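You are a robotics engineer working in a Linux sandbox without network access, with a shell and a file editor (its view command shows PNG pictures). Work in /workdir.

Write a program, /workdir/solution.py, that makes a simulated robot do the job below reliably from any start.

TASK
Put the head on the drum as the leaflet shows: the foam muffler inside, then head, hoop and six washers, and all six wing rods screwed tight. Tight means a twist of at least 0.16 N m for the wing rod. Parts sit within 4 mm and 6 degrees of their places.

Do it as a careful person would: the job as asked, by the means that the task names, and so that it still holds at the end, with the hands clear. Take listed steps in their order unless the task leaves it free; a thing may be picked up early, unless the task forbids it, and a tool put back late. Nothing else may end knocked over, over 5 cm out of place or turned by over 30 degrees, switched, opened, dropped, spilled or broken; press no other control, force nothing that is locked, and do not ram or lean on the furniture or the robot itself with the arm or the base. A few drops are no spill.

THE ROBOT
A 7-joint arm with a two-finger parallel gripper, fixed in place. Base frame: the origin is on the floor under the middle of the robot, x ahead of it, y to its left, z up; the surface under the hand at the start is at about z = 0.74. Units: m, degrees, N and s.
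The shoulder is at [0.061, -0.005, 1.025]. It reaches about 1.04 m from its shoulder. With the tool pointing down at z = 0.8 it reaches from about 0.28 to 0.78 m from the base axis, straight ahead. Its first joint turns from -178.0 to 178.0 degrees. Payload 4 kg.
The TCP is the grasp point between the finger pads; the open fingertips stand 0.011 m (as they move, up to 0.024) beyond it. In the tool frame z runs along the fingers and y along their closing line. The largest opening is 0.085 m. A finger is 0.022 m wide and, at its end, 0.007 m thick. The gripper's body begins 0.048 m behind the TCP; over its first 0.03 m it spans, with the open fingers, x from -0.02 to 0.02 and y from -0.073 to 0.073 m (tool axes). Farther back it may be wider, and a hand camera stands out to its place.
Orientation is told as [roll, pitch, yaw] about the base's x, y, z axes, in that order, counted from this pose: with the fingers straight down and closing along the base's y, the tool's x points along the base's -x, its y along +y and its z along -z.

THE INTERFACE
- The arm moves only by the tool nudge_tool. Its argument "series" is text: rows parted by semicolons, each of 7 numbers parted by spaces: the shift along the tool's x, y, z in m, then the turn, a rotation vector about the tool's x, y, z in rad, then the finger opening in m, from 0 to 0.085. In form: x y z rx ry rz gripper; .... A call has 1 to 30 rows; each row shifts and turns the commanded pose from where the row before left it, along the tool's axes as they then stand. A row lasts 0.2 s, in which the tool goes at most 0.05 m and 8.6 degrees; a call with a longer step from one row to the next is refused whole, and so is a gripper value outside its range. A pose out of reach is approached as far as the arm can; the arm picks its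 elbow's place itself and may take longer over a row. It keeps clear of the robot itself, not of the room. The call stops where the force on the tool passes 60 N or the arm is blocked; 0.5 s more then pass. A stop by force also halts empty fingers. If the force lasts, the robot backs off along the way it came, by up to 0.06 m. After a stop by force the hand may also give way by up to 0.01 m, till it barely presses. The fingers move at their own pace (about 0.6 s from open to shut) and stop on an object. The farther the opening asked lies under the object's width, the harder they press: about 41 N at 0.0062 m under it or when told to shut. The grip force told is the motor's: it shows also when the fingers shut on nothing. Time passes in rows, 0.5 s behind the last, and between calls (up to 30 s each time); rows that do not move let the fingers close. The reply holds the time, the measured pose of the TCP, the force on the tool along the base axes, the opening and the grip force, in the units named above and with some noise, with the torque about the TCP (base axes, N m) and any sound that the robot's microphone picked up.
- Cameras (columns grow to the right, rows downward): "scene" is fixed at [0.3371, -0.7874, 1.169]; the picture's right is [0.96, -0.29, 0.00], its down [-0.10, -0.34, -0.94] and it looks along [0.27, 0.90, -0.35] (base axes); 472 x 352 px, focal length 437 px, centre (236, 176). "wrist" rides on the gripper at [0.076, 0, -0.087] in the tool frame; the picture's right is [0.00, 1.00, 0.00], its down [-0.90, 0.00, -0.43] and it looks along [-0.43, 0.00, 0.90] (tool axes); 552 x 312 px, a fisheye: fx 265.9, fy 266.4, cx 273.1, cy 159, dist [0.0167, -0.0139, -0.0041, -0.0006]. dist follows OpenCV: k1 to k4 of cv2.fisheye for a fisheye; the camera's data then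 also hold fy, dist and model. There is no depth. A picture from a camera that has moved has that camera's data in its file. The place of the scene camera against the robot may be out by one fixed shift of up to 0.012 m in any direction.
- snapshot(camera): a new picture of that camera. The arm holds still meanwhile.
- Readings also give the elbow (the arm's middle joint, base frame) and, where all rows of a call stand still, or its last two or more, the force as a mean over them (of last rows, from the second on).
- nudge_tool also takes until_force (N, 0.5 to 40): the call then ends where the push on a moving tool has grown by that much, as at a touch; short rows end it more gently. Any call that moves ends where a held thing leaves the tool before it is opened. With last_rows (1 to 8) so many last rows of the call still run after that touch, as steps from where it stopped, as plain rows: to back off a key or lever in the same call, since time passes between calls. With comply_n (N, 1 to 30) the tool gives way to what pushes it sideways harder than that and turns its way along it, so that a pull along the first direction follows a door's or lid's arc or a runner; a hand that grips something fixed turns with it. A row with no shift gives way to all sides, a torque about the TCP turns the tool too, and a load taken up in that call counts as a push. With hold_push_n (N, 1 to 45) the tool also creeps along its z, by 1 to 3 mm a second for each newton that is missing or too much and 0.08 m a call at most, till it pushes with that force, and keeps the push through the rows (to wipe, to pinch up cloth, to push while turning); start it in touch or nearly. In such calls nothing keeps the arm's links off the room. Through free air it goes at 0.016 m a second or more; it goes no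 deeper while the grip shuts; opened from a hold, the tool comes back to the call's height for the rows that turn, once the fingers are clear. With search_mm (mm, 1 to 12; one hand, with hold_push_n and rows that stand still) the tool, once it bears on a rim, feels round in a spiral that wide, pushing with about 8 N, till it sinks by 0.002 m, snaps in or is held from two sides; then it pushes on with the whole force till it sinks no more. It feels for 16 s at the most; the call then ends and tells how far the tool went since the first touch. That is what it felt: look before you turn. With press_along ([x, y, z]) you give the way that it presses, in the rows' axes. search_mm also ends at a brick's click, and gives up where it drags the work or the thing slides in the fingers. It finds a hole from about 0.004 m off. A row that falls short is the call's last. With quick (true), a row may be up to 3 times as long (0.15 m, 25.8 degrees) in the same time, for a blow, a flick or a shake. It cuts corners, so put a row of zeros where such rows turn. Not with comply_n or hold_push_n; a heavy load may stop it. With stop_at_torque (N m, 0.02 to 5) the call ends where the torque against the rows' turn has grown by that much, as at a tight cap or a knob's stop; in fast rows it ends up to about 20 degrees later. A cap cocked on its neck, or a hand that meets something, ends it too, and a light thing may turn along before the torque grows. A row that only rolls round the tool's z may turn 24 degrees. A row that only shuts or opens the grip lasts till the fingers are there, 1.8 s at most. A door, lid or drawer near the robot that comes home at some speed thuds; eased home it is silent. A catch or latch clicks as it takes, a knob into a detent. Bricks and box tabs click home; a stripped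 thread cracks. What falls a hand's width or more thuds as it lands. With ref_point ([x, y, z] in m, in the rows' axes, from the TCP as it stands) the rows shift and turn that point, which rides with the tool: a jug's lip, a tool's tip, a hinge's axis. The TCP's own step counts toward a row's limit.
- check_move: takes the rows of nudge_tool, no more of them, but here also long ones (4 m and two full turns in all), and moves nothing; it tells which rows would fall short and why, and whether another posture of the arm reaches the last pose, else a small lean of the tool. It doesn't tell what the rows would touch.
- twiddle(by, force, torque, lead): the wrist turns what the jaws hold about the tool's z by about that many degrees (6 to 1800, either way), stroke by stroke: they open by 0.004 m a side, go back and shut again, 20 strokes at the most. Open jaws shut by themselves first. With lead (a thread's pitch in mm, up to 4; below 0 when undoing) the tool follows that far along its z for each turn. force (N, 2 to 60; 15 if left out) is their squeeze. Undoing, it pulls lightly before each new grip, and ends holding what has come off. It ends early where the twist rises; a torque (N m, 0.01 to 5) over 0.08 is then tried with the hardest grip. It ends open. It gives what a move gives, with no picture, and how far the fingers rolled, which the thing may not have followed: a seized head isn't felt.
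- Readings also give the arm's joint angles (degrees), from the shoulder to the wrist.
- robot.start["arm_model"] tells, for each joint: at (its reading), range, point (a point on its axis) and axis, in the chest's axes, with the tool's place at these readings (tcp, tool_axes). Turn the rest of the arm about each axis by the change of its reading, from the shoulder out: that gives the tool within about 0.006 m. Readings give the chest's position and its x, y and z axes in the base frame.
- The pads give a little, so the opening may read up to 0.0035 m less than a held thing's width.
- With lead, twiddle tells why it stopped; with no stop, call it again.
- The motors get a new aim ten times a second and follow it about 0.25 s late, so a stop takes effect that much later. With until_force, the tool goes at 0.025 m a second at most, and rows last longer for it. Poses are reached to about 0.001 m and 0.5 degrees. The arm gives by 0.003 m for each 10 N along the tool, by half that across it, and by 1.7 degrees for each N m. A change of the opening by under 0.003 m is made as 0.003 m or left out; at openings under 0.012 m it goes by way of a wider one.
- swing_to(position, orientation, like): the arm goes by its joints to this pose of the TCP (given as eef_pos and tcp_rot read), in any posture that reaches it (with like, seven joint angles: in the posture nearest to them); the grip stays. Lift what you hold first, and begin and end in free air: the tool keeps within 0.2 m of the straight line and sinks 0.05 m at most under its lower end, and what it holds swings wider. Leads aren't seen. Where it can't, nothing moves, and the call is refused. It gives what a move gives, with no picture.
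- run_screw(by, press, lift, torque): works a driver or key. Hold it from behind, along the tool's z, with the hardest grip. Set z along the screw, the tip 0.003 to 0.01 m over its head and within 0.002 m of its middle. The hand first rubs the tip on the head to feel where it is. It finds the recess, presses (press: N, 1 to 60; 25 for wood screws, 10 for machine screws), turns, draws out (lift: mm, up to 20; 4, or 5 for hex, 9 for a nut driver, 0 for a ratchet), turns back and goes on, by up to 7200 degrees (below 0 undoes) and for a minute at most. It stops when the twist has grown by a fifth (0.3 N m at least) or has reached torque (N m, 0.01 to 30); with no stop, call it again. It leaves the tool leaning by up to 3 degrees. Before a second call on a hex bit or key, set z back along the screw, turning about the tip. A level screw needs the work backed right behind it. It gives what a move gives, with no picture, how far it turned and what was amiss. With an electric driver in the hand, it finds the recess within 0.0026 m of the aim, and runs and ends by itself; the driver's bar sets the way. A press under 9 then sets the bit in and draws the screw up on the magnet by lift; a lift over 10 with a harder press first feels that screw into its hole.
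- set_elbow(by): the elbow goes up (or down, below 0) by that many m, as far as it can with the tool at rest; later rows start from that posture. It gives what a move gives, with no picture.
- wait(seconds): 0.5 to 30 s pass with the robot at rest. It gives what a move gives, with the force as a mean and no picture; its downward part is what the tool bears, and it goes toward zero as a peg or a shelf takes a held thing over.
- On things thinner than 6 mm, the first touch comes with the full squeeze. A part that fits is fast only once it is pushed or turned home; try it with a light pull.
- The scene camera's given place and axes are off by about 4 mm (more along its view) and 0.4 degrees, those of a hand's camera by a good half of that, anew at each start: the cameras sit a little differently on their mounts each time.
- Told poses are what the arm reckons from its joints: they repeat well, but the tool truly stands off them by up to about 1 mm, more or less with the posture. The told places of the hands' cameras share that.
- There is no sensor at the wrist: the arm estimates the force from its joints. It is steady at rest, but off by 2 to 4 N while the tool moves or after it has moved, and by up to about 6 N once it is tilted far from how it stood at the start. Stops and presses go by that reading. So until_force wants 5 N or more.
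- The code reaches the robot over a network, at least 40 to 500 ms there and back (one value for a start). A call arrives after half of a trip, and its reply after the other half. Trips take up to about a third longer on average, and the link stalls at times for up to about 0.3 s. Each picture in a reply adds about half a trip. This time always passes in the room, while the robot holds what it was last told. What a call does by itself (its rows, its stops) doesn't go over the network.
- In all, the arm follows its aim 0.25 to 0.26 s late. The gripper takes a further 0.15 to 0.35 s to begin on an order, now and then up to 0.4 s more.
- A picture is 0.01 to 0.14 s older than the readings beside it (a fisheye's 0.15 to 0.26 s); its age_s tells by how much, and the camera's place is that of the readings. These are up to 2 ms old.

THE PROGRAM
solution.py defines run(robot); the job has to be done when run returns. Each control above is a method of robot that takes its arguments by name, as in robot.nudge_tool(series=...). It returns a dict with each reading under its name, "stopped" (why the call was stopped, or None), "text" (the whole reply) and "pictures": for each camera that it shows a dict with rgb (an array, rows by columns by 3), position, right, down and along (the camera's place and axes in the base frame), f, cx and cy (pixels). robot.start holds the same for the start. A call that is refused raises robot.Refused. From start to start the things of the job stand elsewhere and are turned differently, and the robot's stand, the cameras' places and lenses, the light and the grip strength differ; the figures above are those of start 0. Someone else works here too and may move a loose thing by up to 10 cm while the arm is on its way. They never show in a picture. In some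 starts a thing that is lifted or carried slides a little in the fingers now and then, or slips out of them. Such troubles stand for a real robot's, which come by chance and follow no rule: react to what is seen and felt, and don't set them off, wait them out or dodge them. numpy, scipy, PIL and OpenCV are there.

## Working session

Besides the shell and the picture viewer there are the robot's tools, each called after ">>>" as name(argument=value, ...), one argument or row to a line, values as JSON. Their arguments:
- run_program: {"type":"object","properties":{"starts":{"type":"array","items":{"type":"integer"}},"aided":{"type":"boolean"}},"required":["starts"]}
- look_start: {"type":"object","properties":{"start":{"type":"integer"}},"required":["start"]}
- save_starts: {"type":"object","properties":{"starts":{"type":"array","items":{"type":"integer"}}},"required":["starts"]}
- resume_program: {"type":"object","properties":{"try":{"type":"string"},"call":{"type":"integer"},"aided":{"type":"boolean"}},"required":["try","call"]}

Start 0 reads:
clock: 0.0
eef_pos: [0.5215, -0.0872, 1.0444]
tcp_rot: [0.0, 0.0, 0.0]
wrist_force: [0.0, 0.0, 0.0]
ft_torque: [0.0, 0.0, 0.0]
opening: 0.0851
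grasp_force: 0.0
joint angles: [13.8, 24.9, 38.6, 79.4, -15.4, 81.0, -155.3]
elbow: [0.237, 0.0359, 1.4051]
chest position: [-0.0, -0.0, 1.0248]
chest axes: [[1.0, -0.0004, 0.0], [0.0004, 1.0, 0.0], [0.0, 0.0, 1.0]]
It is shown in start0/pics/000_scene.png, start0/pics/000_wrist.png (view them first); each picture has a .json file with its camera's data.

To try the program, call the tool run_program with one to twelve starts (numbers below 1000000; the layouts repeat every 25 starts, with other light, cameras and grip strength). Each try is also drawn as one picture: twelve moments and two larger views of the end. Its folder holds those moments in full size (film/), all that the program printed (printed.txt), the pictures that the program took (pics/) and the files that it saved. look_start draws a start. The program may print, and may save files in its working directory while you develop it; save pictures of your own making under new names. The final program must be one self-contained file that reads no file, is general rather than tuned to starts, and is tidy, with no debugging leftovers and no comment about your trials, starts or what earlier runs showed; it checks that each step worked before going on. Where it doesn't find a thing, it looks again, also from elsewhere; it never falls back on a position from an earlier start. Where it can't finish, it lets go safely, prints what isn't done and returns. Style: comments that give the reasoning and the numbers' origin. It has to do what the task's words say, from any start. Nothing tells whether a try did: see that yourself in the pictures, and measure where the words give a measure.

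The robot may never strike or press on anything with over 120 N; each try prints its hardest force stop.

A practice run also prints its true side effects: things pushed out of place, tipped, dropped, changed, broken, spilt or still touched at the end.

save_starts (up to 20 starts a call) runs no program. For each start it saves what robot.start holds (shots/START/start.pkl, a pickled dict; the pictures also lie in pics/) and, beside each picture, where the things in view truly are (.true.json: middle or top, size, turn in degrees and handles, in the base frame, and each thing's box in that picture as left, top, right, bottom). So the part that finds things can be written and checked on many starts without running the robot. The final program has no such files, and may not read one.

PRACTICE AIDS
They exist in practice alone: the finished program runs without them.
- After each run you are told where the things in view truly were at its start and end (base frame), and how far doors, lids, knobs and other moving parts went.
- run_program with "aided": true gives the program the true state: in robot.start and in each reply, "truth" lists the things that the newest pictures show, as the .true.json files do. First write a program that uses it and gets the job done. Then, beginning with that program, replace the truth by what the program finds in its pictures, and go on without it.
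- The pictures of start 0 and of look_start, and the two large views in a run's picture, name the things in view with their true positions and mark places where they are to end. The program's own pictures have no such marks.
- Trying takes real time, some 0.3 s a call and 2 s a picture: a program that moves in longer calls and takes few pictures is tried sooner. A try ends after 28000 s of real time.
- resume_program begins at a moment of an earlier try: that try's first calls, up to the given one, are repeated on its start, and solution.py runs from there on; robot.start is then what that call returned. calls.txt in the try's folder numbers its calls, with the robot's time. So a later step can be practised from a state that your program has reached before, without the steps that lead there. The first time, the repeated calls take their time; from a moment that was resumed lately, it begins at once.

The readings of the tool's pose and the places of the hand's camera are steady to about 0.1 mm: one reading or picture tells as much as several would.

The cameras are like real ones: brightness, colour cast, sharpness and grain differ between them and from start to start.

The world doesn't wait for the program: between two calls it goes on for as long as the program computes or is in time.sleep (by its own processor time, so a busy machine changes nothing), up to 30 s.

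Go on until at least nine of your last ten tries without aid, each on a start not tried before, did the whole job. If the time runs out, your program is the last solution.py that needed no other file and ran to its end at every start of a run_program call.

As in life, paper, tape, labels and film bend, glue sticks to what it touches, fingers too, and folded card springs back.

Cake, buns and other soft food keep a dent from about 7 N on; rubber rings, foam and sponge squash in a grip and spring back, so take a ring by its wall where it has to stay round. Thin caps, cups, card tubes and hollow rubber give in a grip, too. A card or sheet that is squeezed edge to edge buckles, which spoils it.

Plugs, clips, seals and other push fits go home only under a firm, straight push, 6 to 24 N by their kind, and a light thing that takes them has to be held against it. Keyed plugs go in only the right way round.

```bash
cd /workdir; ls -laR . | head -50; cat start0/pics/*.json; nproc; free -g; python3 -c "import cv2, scipy, numpy; print(cv2.__version__, scipy.__version__, numpy.__version__)"
```

```text
.:
total 16
drwxr-xr-x  4 agent agent 4096 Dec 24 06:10 .
drwxr-xr-x 22 root  root  4096 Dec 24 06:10 ..
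drwxr-xr-x  2 agent agent 4096 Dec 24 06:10 pics
drwxr-xr-x  3 agent agent 4096 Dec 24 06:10 start0

./pics:
total 8
drwxr-xr-x 2 agent agent 4096 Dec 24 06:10 .
drwxr-xr-x 4 agent agent 4096 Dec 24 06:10 ..

./start0:
total 12
drwxr-xr-x 3 agent agent 4096 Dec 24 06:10 .
drwxr-xr-x 4 agent agent 4096 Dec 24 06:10 ..
drwxr-xr-x 2 agent agent 4096 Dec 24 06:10 pics

./start0/pics:
total 564
drwxr-xr-x 2 agent agent   4096 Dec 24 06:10 .
drwxr-xr-x 3 agent agent   4096 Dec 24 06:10 ..
-rw-r--r-- 1 agent agent    197 Jan  1  1970 000_scene.json
-rw-r--r-- 1 agent agent 273494 Jan  1  1970 000_scene.png
-rw-r--r-- 1 agent agent    269 Jan  1  1970 000_wrist.json
-rw-r--r-- 1 agent agent 283455 Jan  1  1970 000_wrist.png
{"position": [0.3371, -0.7874, 1.169], "right": [0.958, -0.2867, 0.0], "down": [-0.1013, -0.3386, -0.9355], "along": [0.2682, 0.8962, -0.3534], "f": 436.7, "cx": 236.0, "cy": 176.0, "age_s": 0.098}{"position": [0.4458, -0.087, 1.1323], "right": [0.0, 1.0, -0.0021], "down": [0.9024, 0.0009, 0.431], "along": [0.431, -0.0019, -0.9024], "f": 265.9, "cx": 273.1, "cy": 159.0, "fy": 266.4, "dist": [0.0167, -0.0139, -0.0041, -0.0006], "model": "fisheye", "age_s": 0.184}2
               total        used        free      shared  buff/cache   available
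Mem:               3           0           3           0           0           3
Swap:              0           0           0
4.12.0 1.16.1 2.3.5
```

View /workdir/start0/pics/000_scene.png

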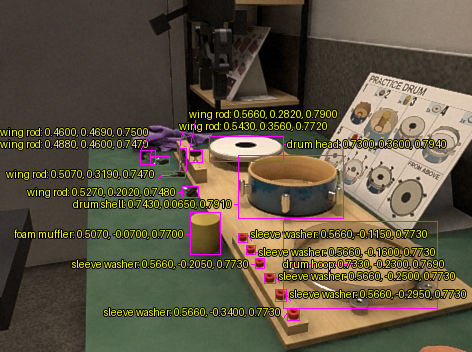

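View /workdir/start0/pics/000_wrist.png

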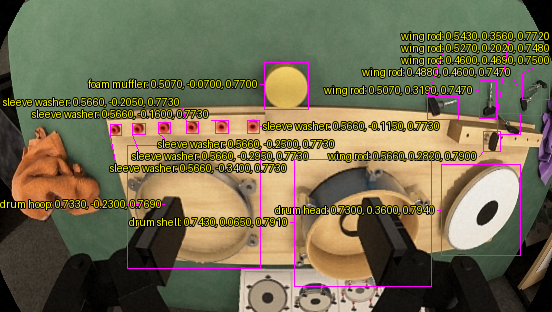

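>>> save_starts(
  starts=[0,1,2,3,4,5,6,7,8,9,10,11,12,13,14],
)

```text
shots/0: start.pkl, pics/000_scene.true.json, pics/000_wrist.true.json
shots/1: start.pkl, pics/000_scene.true.json, pics/000_wrist.true.json
shots/2: start.pkl, pics/000_scene.true.json, pics/000_wrist.true.json
shots/3: start.pkl, pics/000_scene.true.json, pics/000_wrist.true.json
shots/4: start.pkl, pics/000_scene.true.json, pics/000_wrist.true.json
shots/5: start.pkl, pics/000_scene.true.json, pics/000_wrist.true.json
shots/6: start.pkl, pics/000_scene.true.json, pics/000_wrist.true.json
shots/7: start.pkl, pics/000_scene.true.json, pics/000_wrist.true.json
shots/8: start.pkl, pics/000_scene.true.json, pics/000_wrist.true.json
shots/9: start.pkl, pics/000_scene.true.json, pics/000_wrist.true.json
shots/10: start.pkl, pics/000_scene.true.json, pics/000_wrist.true.json
shots/11: start.pkl, pics/000_scene.true.json, pics/000_wrist.true.json
shots/12: start.pkl, pics/000_scene.true.json, pics/000_wrist.true.json
shots/13: start.pkl, pics/000_scene.true.json, pics/000_wrist.true.json
shots/14: start.pkl, pics/000_scene.true.json, pics/000_wrist.true.json
```

>>> look_start(
  start=1,
)

```text
clock: 0.0
eef_pos: [0.4565, 0.0484, 1.0274]
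tcp_rot: [0.0, 0.1, 0.0]
wrist_force: [0.0, 0.0, 0.0]
ft_torque: [0.0, 0.0, 0.0]
opening: 0.0853
grasp_force: 0.0
joint angles: [-36.8, 25.7, -64.2, 92.5, 23.6, 76.9, 149.3]
elbow: [0.197, -0.1129, 1.4058]
chest position: [-0.0001, -0.0, 1.0248]
chest axes: [[1.0, -0.0004, 0.0], [0.0004, 1.0, 0.0], [0.0, 0.0, 1.0]]
pictures: runs/002_start1/pics/000_scene.png, runs/002_start1/pics/000_wrist.png
```

```bash
cd /workdir; ls -R shots/0 runs; cat shots/0/pics/000_wrist.true.json; echo; cat shots/0/pics/000_scene.true.json; python3 -c "
import pickle
d=pickle.load(open('shots/0/start.pkl','rb'))
for k,v in d.items():
    if k!='pictures': print(k,':',v)
for k,v in d['pictures'].items():
    print(k,{a:(b if a!='rgb' else b.shape) for a,b in v.items()})
"
```

```text
runs:
002_start1

runs/002_start1:
pics

runs/002_start1/pics:
000_scene.json
000_scene.png
000_wrist.json
000_wrist.png

shots/0:
pics
start.pkl

shots/0/pics:
000_scene.json
000_scene.png
000_scene.true.json
000_wrist.json
000_wrist.png
000_wrist.true.json
{"time_s": 0.0, "things": [{"name": "drum head", "centre": [0.73, 0.36, 0.794], "size": [0.214, 0.214, 0.014], "yaw": -90.0, "tilt": 0, "foot_top_z": [0.787, 0.8], "box": [441, 164, 520, 255]}, {"name": "foam muffler", "centre": [0.507, -0.07, 0.77], "size": [0.055, 0.055, 0.061], "yaw": 41.0, "tilt": 0, "foot_top_z": [0.74, 0.801], "box": [264, 62, 308, 109]}, {"name": "sleeve washer", "centre": [0.566, -0.115, 0.773], "size": [0.016, 0.015, 0.012], "yaw": -90.0, "tilt": 0, "foot_top_z": [0.767, 0.779], "box": [247, 120, 259, 133]}, {"name": "drum hoop", "centre": [0.733, -0.23, 0.769], "size": [0.234, 0.267, 0.03], "yaw": -90.0, "tilt": 0, "foot_top_z": [0.754, 0.784], "box": [127, 145, 260, 268]}, {"name": "sleeve washer", "centre": [0.566, -0.16, 0.773],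 "size": [0.016, 0.015, 0.012], "yaw": -90.0, "tilt": 0, "foot_top_z": [0.767, 0.779], "box": [215, 120, 228, 133]}, {"name": "sleeve washer", "centre": [0.566, -0.25, 0.773], "size": [0.016, 0.015, 0.012], "yaw": -90.0, "tilt": 0, "foot_top_z": [0.767, 0.779], "box": [158, 122, 170, 133]}, {"name": "sleeve washer", "centre": [0.566, -0.205, 0.773], "size": [0.016, 0.015, 0.012], "yaw": -90.0, "tilt": 0, "foot_top_z": [0.767, 0.779], "box": [186, 121, 198, 133]}, {"name": "sleeve washer", "centre": [0.566, -0.295, 0.773], "size": [0.016, 0.015, 0.012], "yaw": -90.0, "tilt": 0, "foot_top_z": [0.767, 0.779], "box": [132, 123, 145, 134]}, {"name": "sleeve washer", "centre": [0.566, -0.34, 0.773], "size": [0.016, 0.015, 0.012], "yaw": -90.0, "tilt": 0, "foot_top_z": [0.767, 0.779], "box": [110, 124, 121, 135]}, {"name": "wing rod", "centre": [0.507, 0.319, 0.747], "size": [0.032, 0.013, 0.065], "yaw": -74.0, "tilt": 96, "foot_top_z": [0.737, 0.756], "box": [479, 80, 496, 118]}, {"name": "wing rod", "centre": [0.488, 0.46, 0.747], "size": [0.032, 0.013, 0.065], "yaw": 39.0, "tilt": 96, "foot_top_z": [0.737, 0.757], "box": [517, 85, 541, 115]}, {"name": "wing rod", "centre": [0.46, 0.469, 0.75], "size": [0.032, 0.013, 0.065], "yaw": 120.0, "tilt": 75, "foot_top_z": [0.726, 0.774], "box": [522, 73, 549, 99]}, {"name": "wing rod", "centre": [0.527, 0.202, 0.748], "size": [0.032, 0.013, 0.065], "yaw": 19.0, "tilt": 80, "foot_top_z": [0.728, 0.767], "box": [427, 96, 458, 119]}, {"name": "wing rod", "centre": [0.543, 0.356, 0.772], "size": [0.032, 0.013, 0.065], "yaw": -91.0, "tilt": 14, "foot_top_z": [0.738, 0.806], "box": [497, 113, 520, 134]}, {"name": "wing rod", "centre": [0.566, 0.282, 0.79], "size": [0.032, 0.013, 0.065], "yaw": 0.0, "tilt": 0, "foot_top_z": [0.757, 0.822],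 "box": [483, 131, 500, 151]}, {"name": "drum shell", "centre": [0.743, 0.065, 0.791], "size": [0.225, 0.258, 0.075], "yaw": -90.0, "tilt": 0, "foot_top_z": [0.754, 0.829], "box": [294, 159, 431, 286]}]}
{"time_s": 0.0, "things": [{"name": "drum head", "centre": [0.73, 0.36, 0.794], "size": [0.214, 0.214, 0.014], "yaw": -90.0, "tilt": 0, "foot_top_z": [0.787, 0.8], "box": [209, 136, 283, 161]}, {"name": "foam muffler", "centre": [0.507, -0.07, 0.77], "size": [0.055, 0.055, 0.061], "yaw": 41.0, "tilt": 0, "foot_top_z": [0.74, 0.801], "box": [190, 212, 220, 254]}, {"name": "sleeve washer", "centre": [0.566, -0.115, 0.773], "size": [0.016, 0.015, 0.012], "yaw": -90.0, "tilt": 0, "foot_top_z": [0.767, 0.779], "box": [238, 233, 247, 242]}, {"name": "drum hoop", "centre": [0.733, -0.23, 0.769], "size": [0.234, 0.267, 0.03], "yaw": -90.0, "tilt": 0, "foot_top_z": [0.754, 0.784], "box": [283, 221, 437, 308]}, {"name": "sleeve washer", "centre": [0.566, -0.16, 0.773], "size": [0.016, 0.015, 0.012], "yaw": -90.0, "tilt": 0, "foot_top_z": [0.767, 0.779], "box": [246, 245, 255, 254]}, {"name": "sleeve washer", "centre": [0.566, -0.25, 0.773], "size": [0.016, 0.015, 0.012], "yaw": -90.0, "tilt": 0, "foot_top_z": [0.767, 0.779], "box": [264, 273, 275, 283]}, {"name": "sleeve washer", "centre": [0.566, -0.205, 0.773], "size": [0.016, 0.015, 0.012], "yaw": -90.0, "tilt": 0, "foot_top_z": [0.767, 0.779], "box": [255, 258, 264, 268]}, {"name": "sleeve washer", "centre": [0.566, -0.295, 0.773], "size": [0.016, 0.015, 0.012], "yaw": -90.0, "tilt": 0, "foot_top_z": [0.767, 0.779], "box": [275, 289, 286, 301]}, {"name": "sleeve washer", "centre": [0.566, -0.34, 0.773], "size": [0.016, 0.015, 0.012], "yaw": -90.0, "tilt": 0, "foot_top_z": [0.767, 0.779], "box": [287, 308, 299, 320]}, {"name":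 "wing rod", "centre": [0.507, 0.319, 0.747], "size": [0.032, 0.013, 0.065], "yaw": -74.0, "tilt": 96, "foot_top_z": [0.737, 0.756], "box": [161, 171, 185, 177]}, {"name": "wing rod", "centre": [0.488, 0.46, 0.747], "size": [0.032, 0.013, 0.065], "yaw": 39.0, "tilt": 96, "foot_top_z": [0.737, 0.757], "box": [150, 156, 169, 165]}, {"name": "wing rod", "centre": [0.46, 0.469, 0.75], "size": [0.032, 0.013, 0.065], "yaw": 120.0, "tilt": 75, "foot_top_z": [0.726, 0.774], "box": [140, 150, 155, 164]}, {"name": "wing rod", "centre": [0.527, 0.202, 0.748], "size": [0.032, 0.013, 0.065], "yaw": 19.0, "tilt": 80, "foot_top_z": [0.728, 0.767], "box": [182, 186, 198, 197]}, {"name": "wing rod", "centre": [0.543, 0.356, 0.772], "size": [0.032, 0.013, 0.065], "yaw": -91.0, "tilt": 14, "foot_top_z": [0.738, 0.806], "box": [179, 148, 186, 171]}, {"name": "wing rod", "centre": [0.566, 0.282, 0.79], "size": [0.032, 0.013, 0.065], "yaw": 0.0, "tilt": 0, "foot_top_z": [0.757, 0.822], "box": [189, 150, 202, 162]}, {"name": "drum shell", "centre": [0.743, 0.065, 0.791], "size": [0.225, 0.258, 0.075], "yaw": -90.0, "tilt": 0, "foot_top_z": [0.754, 0.829], "box": [238, 155, 343, 218]}]}stopped : None
text : clock: 0.0
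eef_pos: [0.5215, -0.0872, 1.0444]
tcp_rot: [0.0, 0.0, 0.0]
wrist_force: [0.0, 0.0, 0.0]
ft_torque: [0.0, 0.0, 0.0]
opening: 0.0851
grasp_force: 0.0
joint angles: [13.8, 24.9, 38.6, 79.4, -15.4, 81.0, -155.3]
elbow: [0.237, 0.0359, 1.4051]
chest position: [-0.0, -0.0, 1.0248]
chest axes: [[1.0, -0.0004, 0.0], [0.0004, 1.0, 0.0], [0.0, 0.0, 1.0]]
clock : 0.0
eef_pos : [0.5215, -0.0872, 1.0444]
tcp_rot : [0.0, 0.0, 0.0]
wrist_force : [0.0, 0.0, 0.0]
ft_torque : [0.0, 0.0, 0.0]
opening : 0.0851
grasp_force : 0.0
joint angles : [13.8, 24.9, 38.6, 79.4, -15.4, 81.0, -155.3]
elbow : [0.237, 0.0359, 1.4051]
chest position : [-0.0, -0.0, 1.0248]
chest axes : [[1.0, -0.0004, 0.0], [0.0004, 1.0, 0.0], [0.0, 0.0, 1.0]]
arm_model : {'at': [13.76, 24.87, 38.63, 79.45, -15.41, 80.96, -155.35], 'range': [[-175.0, 175.0], [-126.0, 126.0], [-175.0, 175.0], [2.0, 145.0], [-175.0, 175.0], [-117.0, 117.0], [-175.0, 175.0]], 'point': [[0.06, 0.0, -0.1284], [0.0613, -0.0052, 0.0], [0.1487, 0.0096, 0.1909], [0.237, 0.0364, 0.3801], [0.4264, -0.0438, 0.3457], [0.5215, -0.0873, 0.3291], [0.5216, -0.0872, 0.1617]], 'axis': [[0.0, 0.0, 1.0], [-0.2379, 0.9713, 0.0], [-0.4084, -0.1, -0.9073], [0.3643, 0.8935, -0.2625], [-0.8976, 0.412, 0.1568], [0.4172, 0.9088, -0.0001], [-0.0003, 0.0003, 1.0]], 'slides': [False, False, False, False, False, False, False], 'tcp': [0.5217, -0.0872, 0.0196], 'tool_axes': [[-1.0, 0.0001, -0.0003], [0.0001, 1.0, -0.0003], [0.0003, -0.0003, -1.0]]}
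scene {'position': array([ 0.3371, -0.7874,  1.169 ]), 'right': array([ 0.958 , -0.2867,  0.    ]), 'down': array([-0.1013, -0.3386, -0.9355]), 'along': array([ 0.2682,  0.8962, -0.3534]), 'f': 436.7, 'cx': 236.0, 'cy': 176.0, 'age_s': 0.098, 'rgb': (352, 472, 3)}
wrist {'position': array([ 0.4458, -0.087 ,  1.1323]), 'right': array([ 0.    ,  1.    , -0.0021]), 'down': array([9.024e-01, 9.000e-04, 4.310e-01]), 'along': array([ 0.431 , -0.0019, -0.9024]), 'f': 265.9, 'cx': 273.1, 'cy': 159.0, 'fy': 266.4, 'dist': array([ 0.0167, -0.0139, -0.0041, -0.0006]), 'model': 'fisheye', 'age_s': 0.184, 'rgb': (312, 552, 3)}
```

>>> save_starts(
  starts=[15,16,17,18,19,20,21,22,23,24],
)

```text
shots/15: start.pkl, pics/000_scene.true.json, pics/000_wrist.true.json
shots/16: start.pkl, pics/000_scene.true.json, pics/000_wrist.true.json
shots/17: start.pkl, pics/000_scene.true.json, pics/000_wrist.true.json
shots/18: start.pkl, pics/000_scene.true.json, pics/000_wrist.true.json
shots/19: start.pkl, pics/000_scene.true.json, pics/000_wrist.true.json
shots/20: start.pkl, pics/000_scene.true.json, pics/000_wrist.true.json
shots/21: start.pkl, pics/000_scene.true.json, pics/000_wrist.true.json
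shots/22: start.pkl, pics/000_scene.true.json, pics/000_wrist.true.json
shots/23: start.pkl, pics/000_scene.true.json, pics/000_wrist.true.json
shots/24: start.pkl, pics/000_scene.true.json, pics/000_wrist.true.json
```

```bash
cd /workdir; mkdir -p tools view; cat > tools/mont.py <<'E'
import pickle, numpy as np, cv2, sys
def load(s): return pickle.load(open(f'/workdir/shots/{s}/start.pkl','rb'))
for cam in ['scene','wrist']:
    for g in range(2):
        ims=[load(s)['pictures'][cam]['rgb'] for s in range(g*12,g*12+12)]
        H=max(i.shape[0] for i in ims);W=max(i.shape[1] for i in ims)
        ims=[cv2.copyMakeBorder(i,0,H-i.shape[0],0,W-i.shape[1],0) for i in ims]
        m=np.vstack([np.hstack(ims[r*3:r*3+3]) for r in range(4)])
        cv2.imwrite(f'/workdir/view/m_{cam}{g}.png',m[:,:,::-1])
d=load(0)
for cam in ['scene','wrist']:
    cv2.imwrite(f'/workdir/view/s0_{cam}.png',cv2.resize(d['pictures'][cam]['rgb'],None,fx=3,fy=3,interpolation=cv2.INTER_CUBIC)[:,:,::-1])
E
python3 tools/mont.py
```

```text
(no output)
```

View /workdir/view/s0_scene.png

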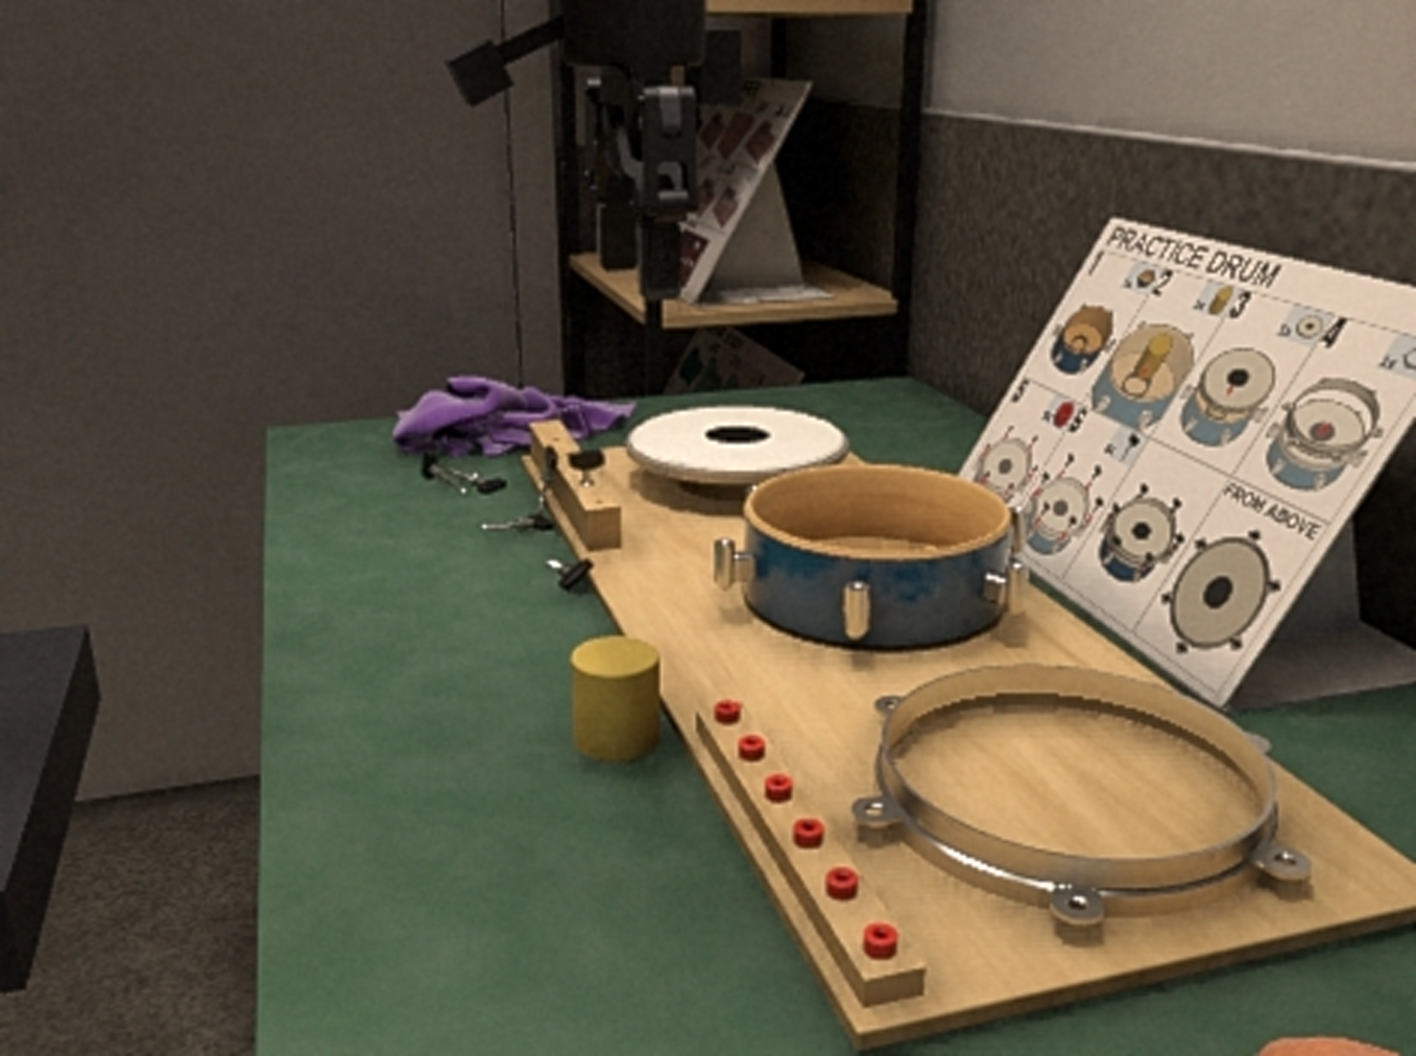

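View /workdir/view/s0_wrist.png

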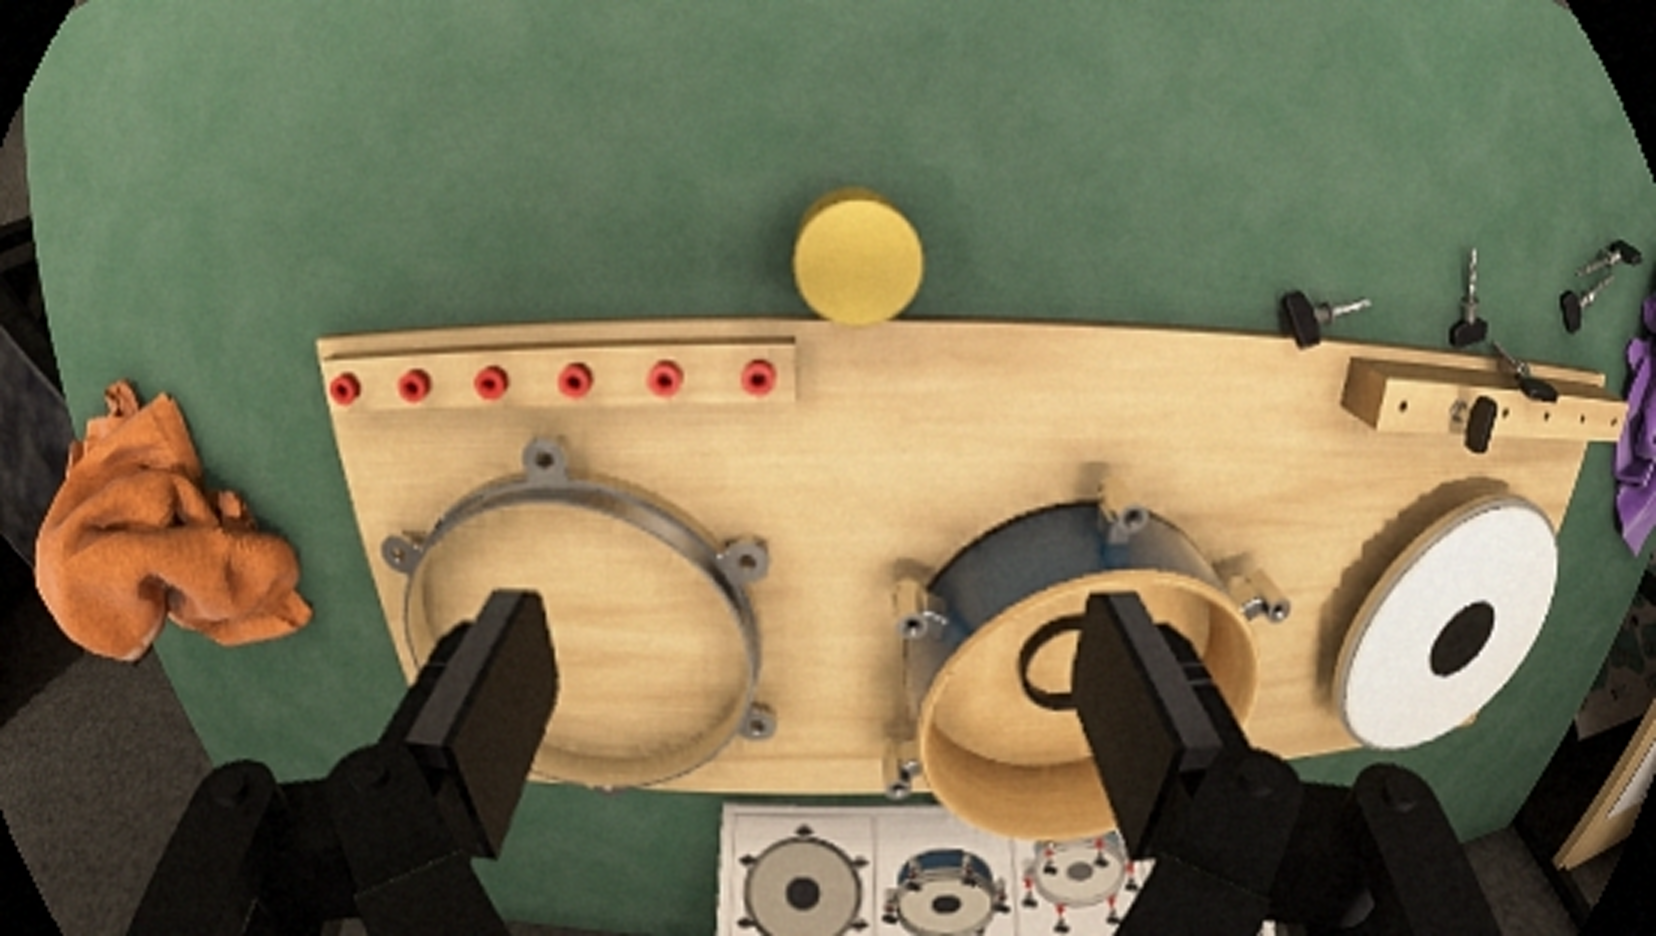

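View /workdir/view/m_wrist0.png

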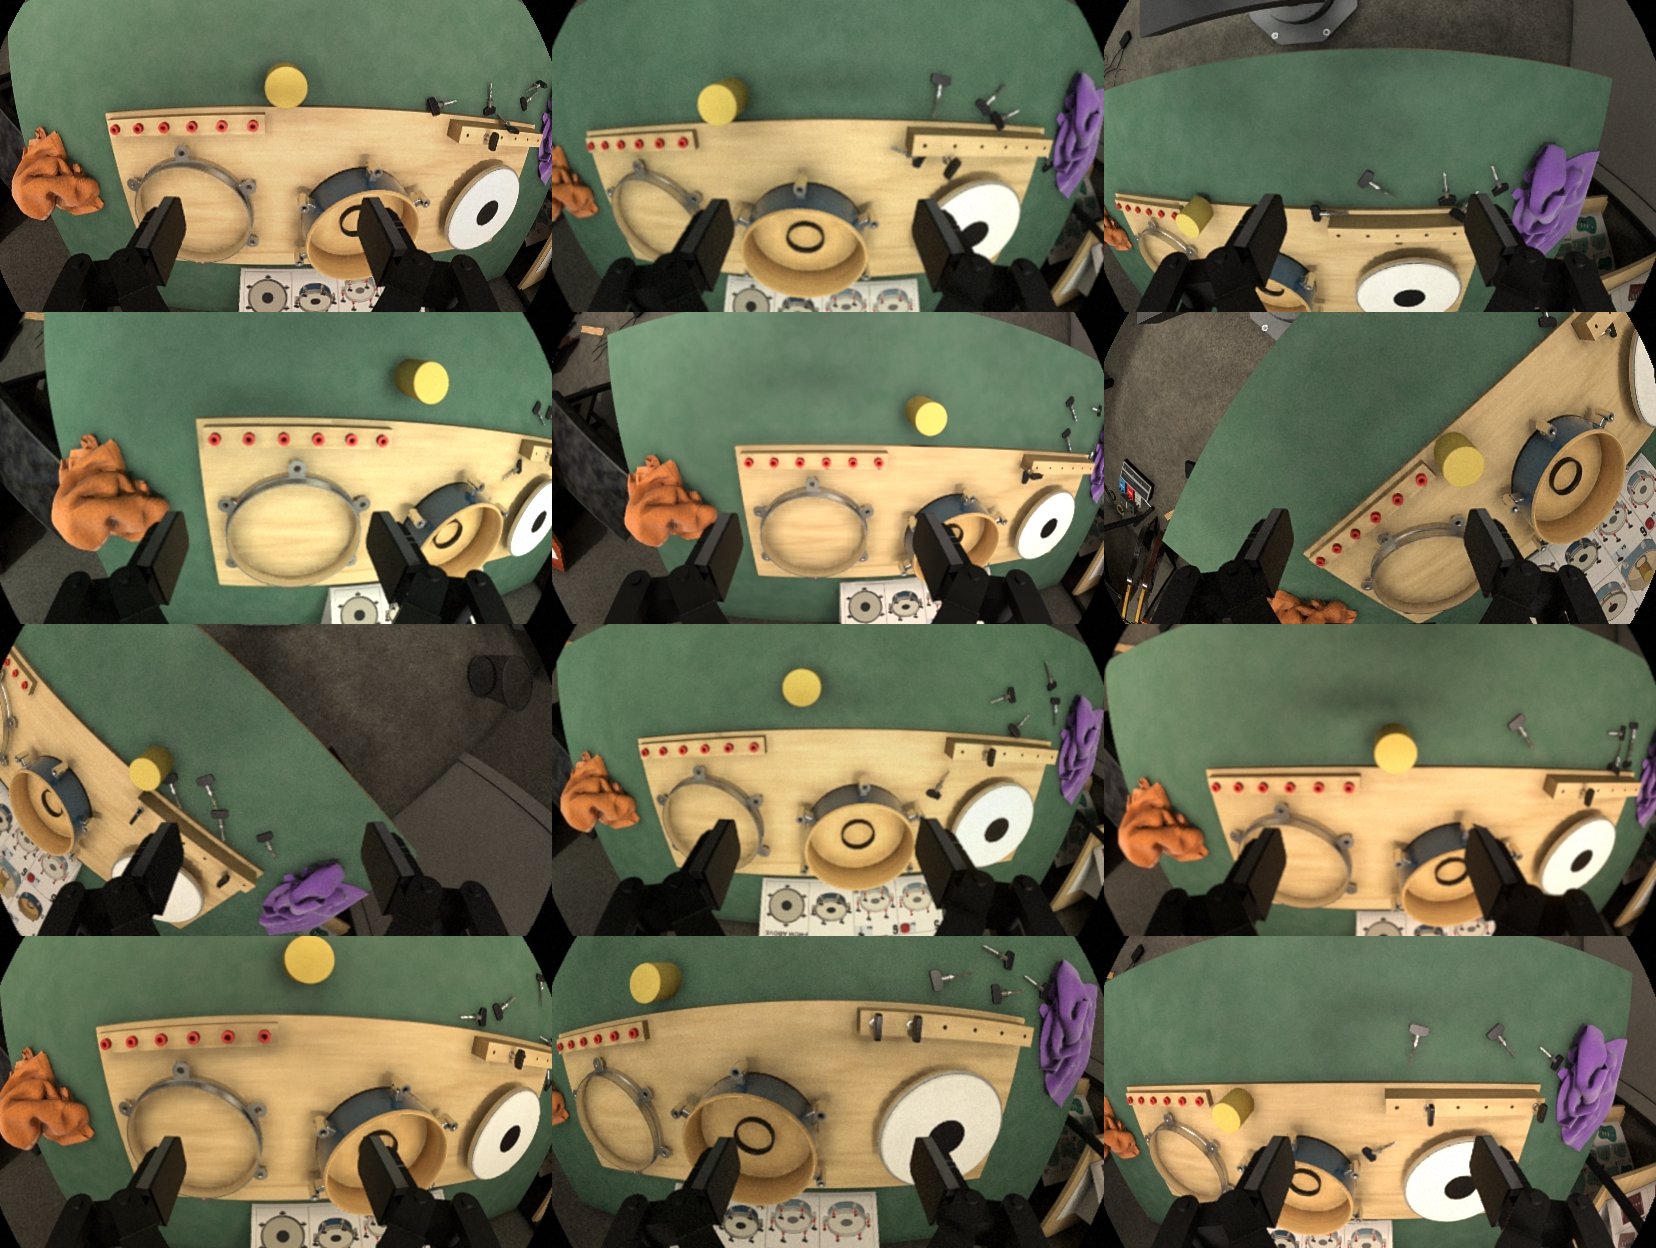

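View /workdir/view/m_scene0.png

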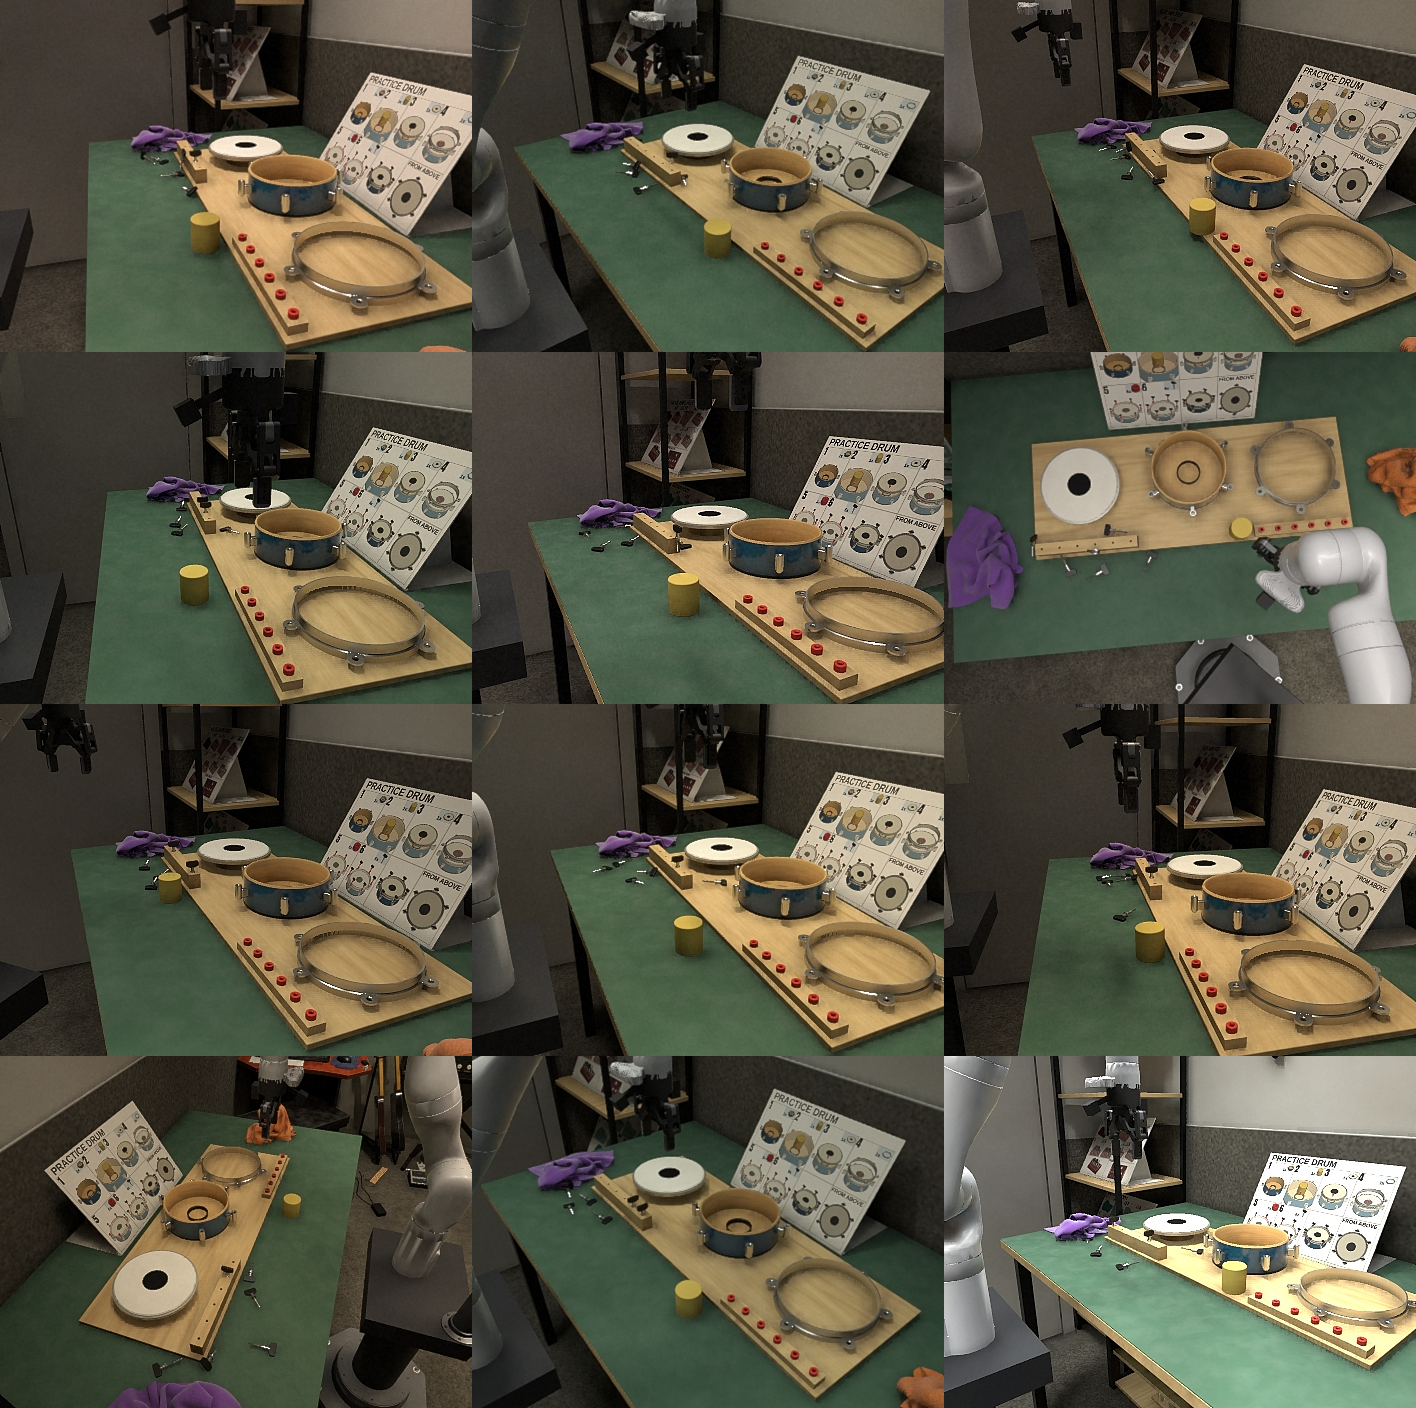

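```bash
cd /workdir; cat > tools/truths.py <<'E'
import json, pickle, numpy as np
for s in range(25):
    d=pickle.load(open(f'shots/{s}/start.pkl','rb'))
    th={}
    for cam in ['scene','wrist']:
        for t in json.load(open(f'shots/{s}/pics/000_{cam}.true.json'))['things']:
            th[(t['name'],tuple(t['centre']))]=t
    print('== start',s,d['eef_pos'],d['tcp_rot'],'chest',d['chest position'],d['chest axes'][0],'J',d['joint angles'])
    for k,t in sorted(th.items()):
        if 'washer' in k[0]: continue
        print('   ',t['name'],t['centre'],t['size'] if s<2 else '',t['yaw'],t['tilt'],t['foot_top_z'])
E
python3 tools/truths.py
```

```text
== start 0 [0.5215, -0.0872, 1.0444] [0.0, 0.0, 0.0] chest [-0.0, -0.0, 1.0248] [1.0, -0.0004, 0.0] J [13.8, 24.9, 38.6, 79.4, -15.4, 81.0, -155.3]
    drum head [0.73, 0.36, 0.794] [0.214, 0.214, 0.014] -90.0 0 [0.787, 0.8]
    drum hoop [0.733, -0.23, 0.769] [0.234, 0.267, 0.03] -90.0 0 [0.754, 0.784]
    drum shell [0.743, 0.065, 0.791] [0.225, 0.258, 0.075] -90.0 0 [0.754, 0.829]
    foam muffler [0.507, -0.07, 0.77] [0.055, 0.055, 0.061] 41.0 0 [0.74, 0.801]
    wing rod [0.46, 0.469, 0.75] [0.032, 0.013, 0.065] 120.0 75 [0.726, 0.774]
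    wing rod [0.488, 0.46, 0.747] [0.032, 0.013, 0.065] 39.0 96 [0.737, 0.757]
    wing rod [0.507, 0.319, 0.747] [0.032, 0.013, 0.065] -74.0 96 [0.737, 0.756]
    wing rod [0.527, 0.202, 0.748] [0.032, 0.013, 0.065] 19.0 80 [0.728, 0.767]
    wing rod [0.543, 0.356, 0.772] [0.032, 0.013, 0.065] -91.0 14 [0.738, 0.806]
    wing rod [0.566, 0.282, 0.79] [0.032, 0.013, 0.065] 0.0 0 [0.757, 0.822]
== start 1 [0.4565, 0.0484, 1.0274] [0.0, 0.1, 0.0] chest [-0.0001, -0.0, 1.0248] [1.0, -0.0004, 0.0] J [-36.8, 25.7, -64.2, 92.5, 23.6, 76.9, 149.3]
    drum head [0.68, 0.31, 0.794] [0.214, 0.214, 0.014] -90.0 0 [0.787, 0.8]
    drum hoop [0.683, -0.28, 0.769] [0.234, 0.267, 0.03] -90.0 0 [0.754, 0.784]
    drum work board [0.658, 0.015, 0.769] [0.87, 0.33, 0.059] -90.0 0 [0.74, 0.799]
    foam muffler [0.457, -0.088, 0.77] [0.055, 0.055, 0.061] 141.0 0 [0.74, 0.801]
    wing rod [0.449, 0.315, 0.747] [0.032, 0.013, 0.065] -130.0 96 [0.737, 0.756]
    wing rod [0.455, 0.215, 0.747] [0.032, 0.013, 0.065] -97.0 96 [0.737, 0.757]
    wing rod [0.478, 0.351, 0.748] [0.032, 0.013, 0.065] -152.0 79 [0.727, 0.769]
    wing rod [0.537, 0.222, 0.789] [0.032, 0.013, 0.065] -25.0 7 [0.755, 0.823]
    wing rod [0.541, 0.171, 0.761] [0.032, 0.013, 0.065] 157.0 96 [0.751, 0.771]
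    wing rod [0.556, 0.49, 0.747] [0.032, 0.013, 0.065] -57.0 96 [0.737, 0.756]
== start 2 [0.3011, 0.2954, 1.026] [0.0, 0.0, 0.1] chest [0.0, -0.0, 1.0249] [1.0, 0.0, 0.0] J [50.4, 11.5, -0.2, 97.4, 0.0, 71.1, 129.5]
    drum head [0.68, 0.36, 0.794]  -90.0 0 [0.787, 0.8]
    drum hoop [0.683, -0.23, 0.769]  -90.0 0 [0.754, 0.784]
    foam muffler [0.503, -0.045, 0.784]  -100.0 0 [0.754, 0.815]
    wing rod [0.442, 0.501, 0.747]  -59.0 96 [0.737, 0.756]
    wing rod [0.453, 0.299, 0.747]  -34.0 96 [0.737, 0.757]
    wing rod [0.457, 0.411, 0.747]  -77.0 96 [0.737, 0.756]
    wing rod [0.482, 0.448, 0.758]  -90.0 60 [0.726, 0.789]
    wing rod [0.495, 0.218, 0.761]  5.0 96 [0.751, 0.77]
== start 3 [0.4804, -0.1626, 1.0158] [0.0, 0.0, -0.1] chest [-0.0001, -0.0001, 1.0248] [1.0, -0.0004, 0.0] J [7.4, 24.0, 42.7, 87.3, -16.6, 75.2, -143.0]
    drum head [0.68, 0.46, 0.794]  -90.0 0 [0.787, 0.8]
    drum hoop [0.683, -0.13, 0.769]  -90.0 0 [0.754, 0.784]
    foam muffler [0.428, 0.034, 0.77]  -19.0 0 [0.74, 0.801]Traceback (most recent call last):
  File "/workdir/tools/truths.py", line 11, in <module>
    print('   ',t['name'],t['centre'],t['size'] if s<2 else '',t['yaw'],t['tilt'],t['foot_top_z'])
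                                                               ~^^^^^^^
KeyError: 'yaw'
```

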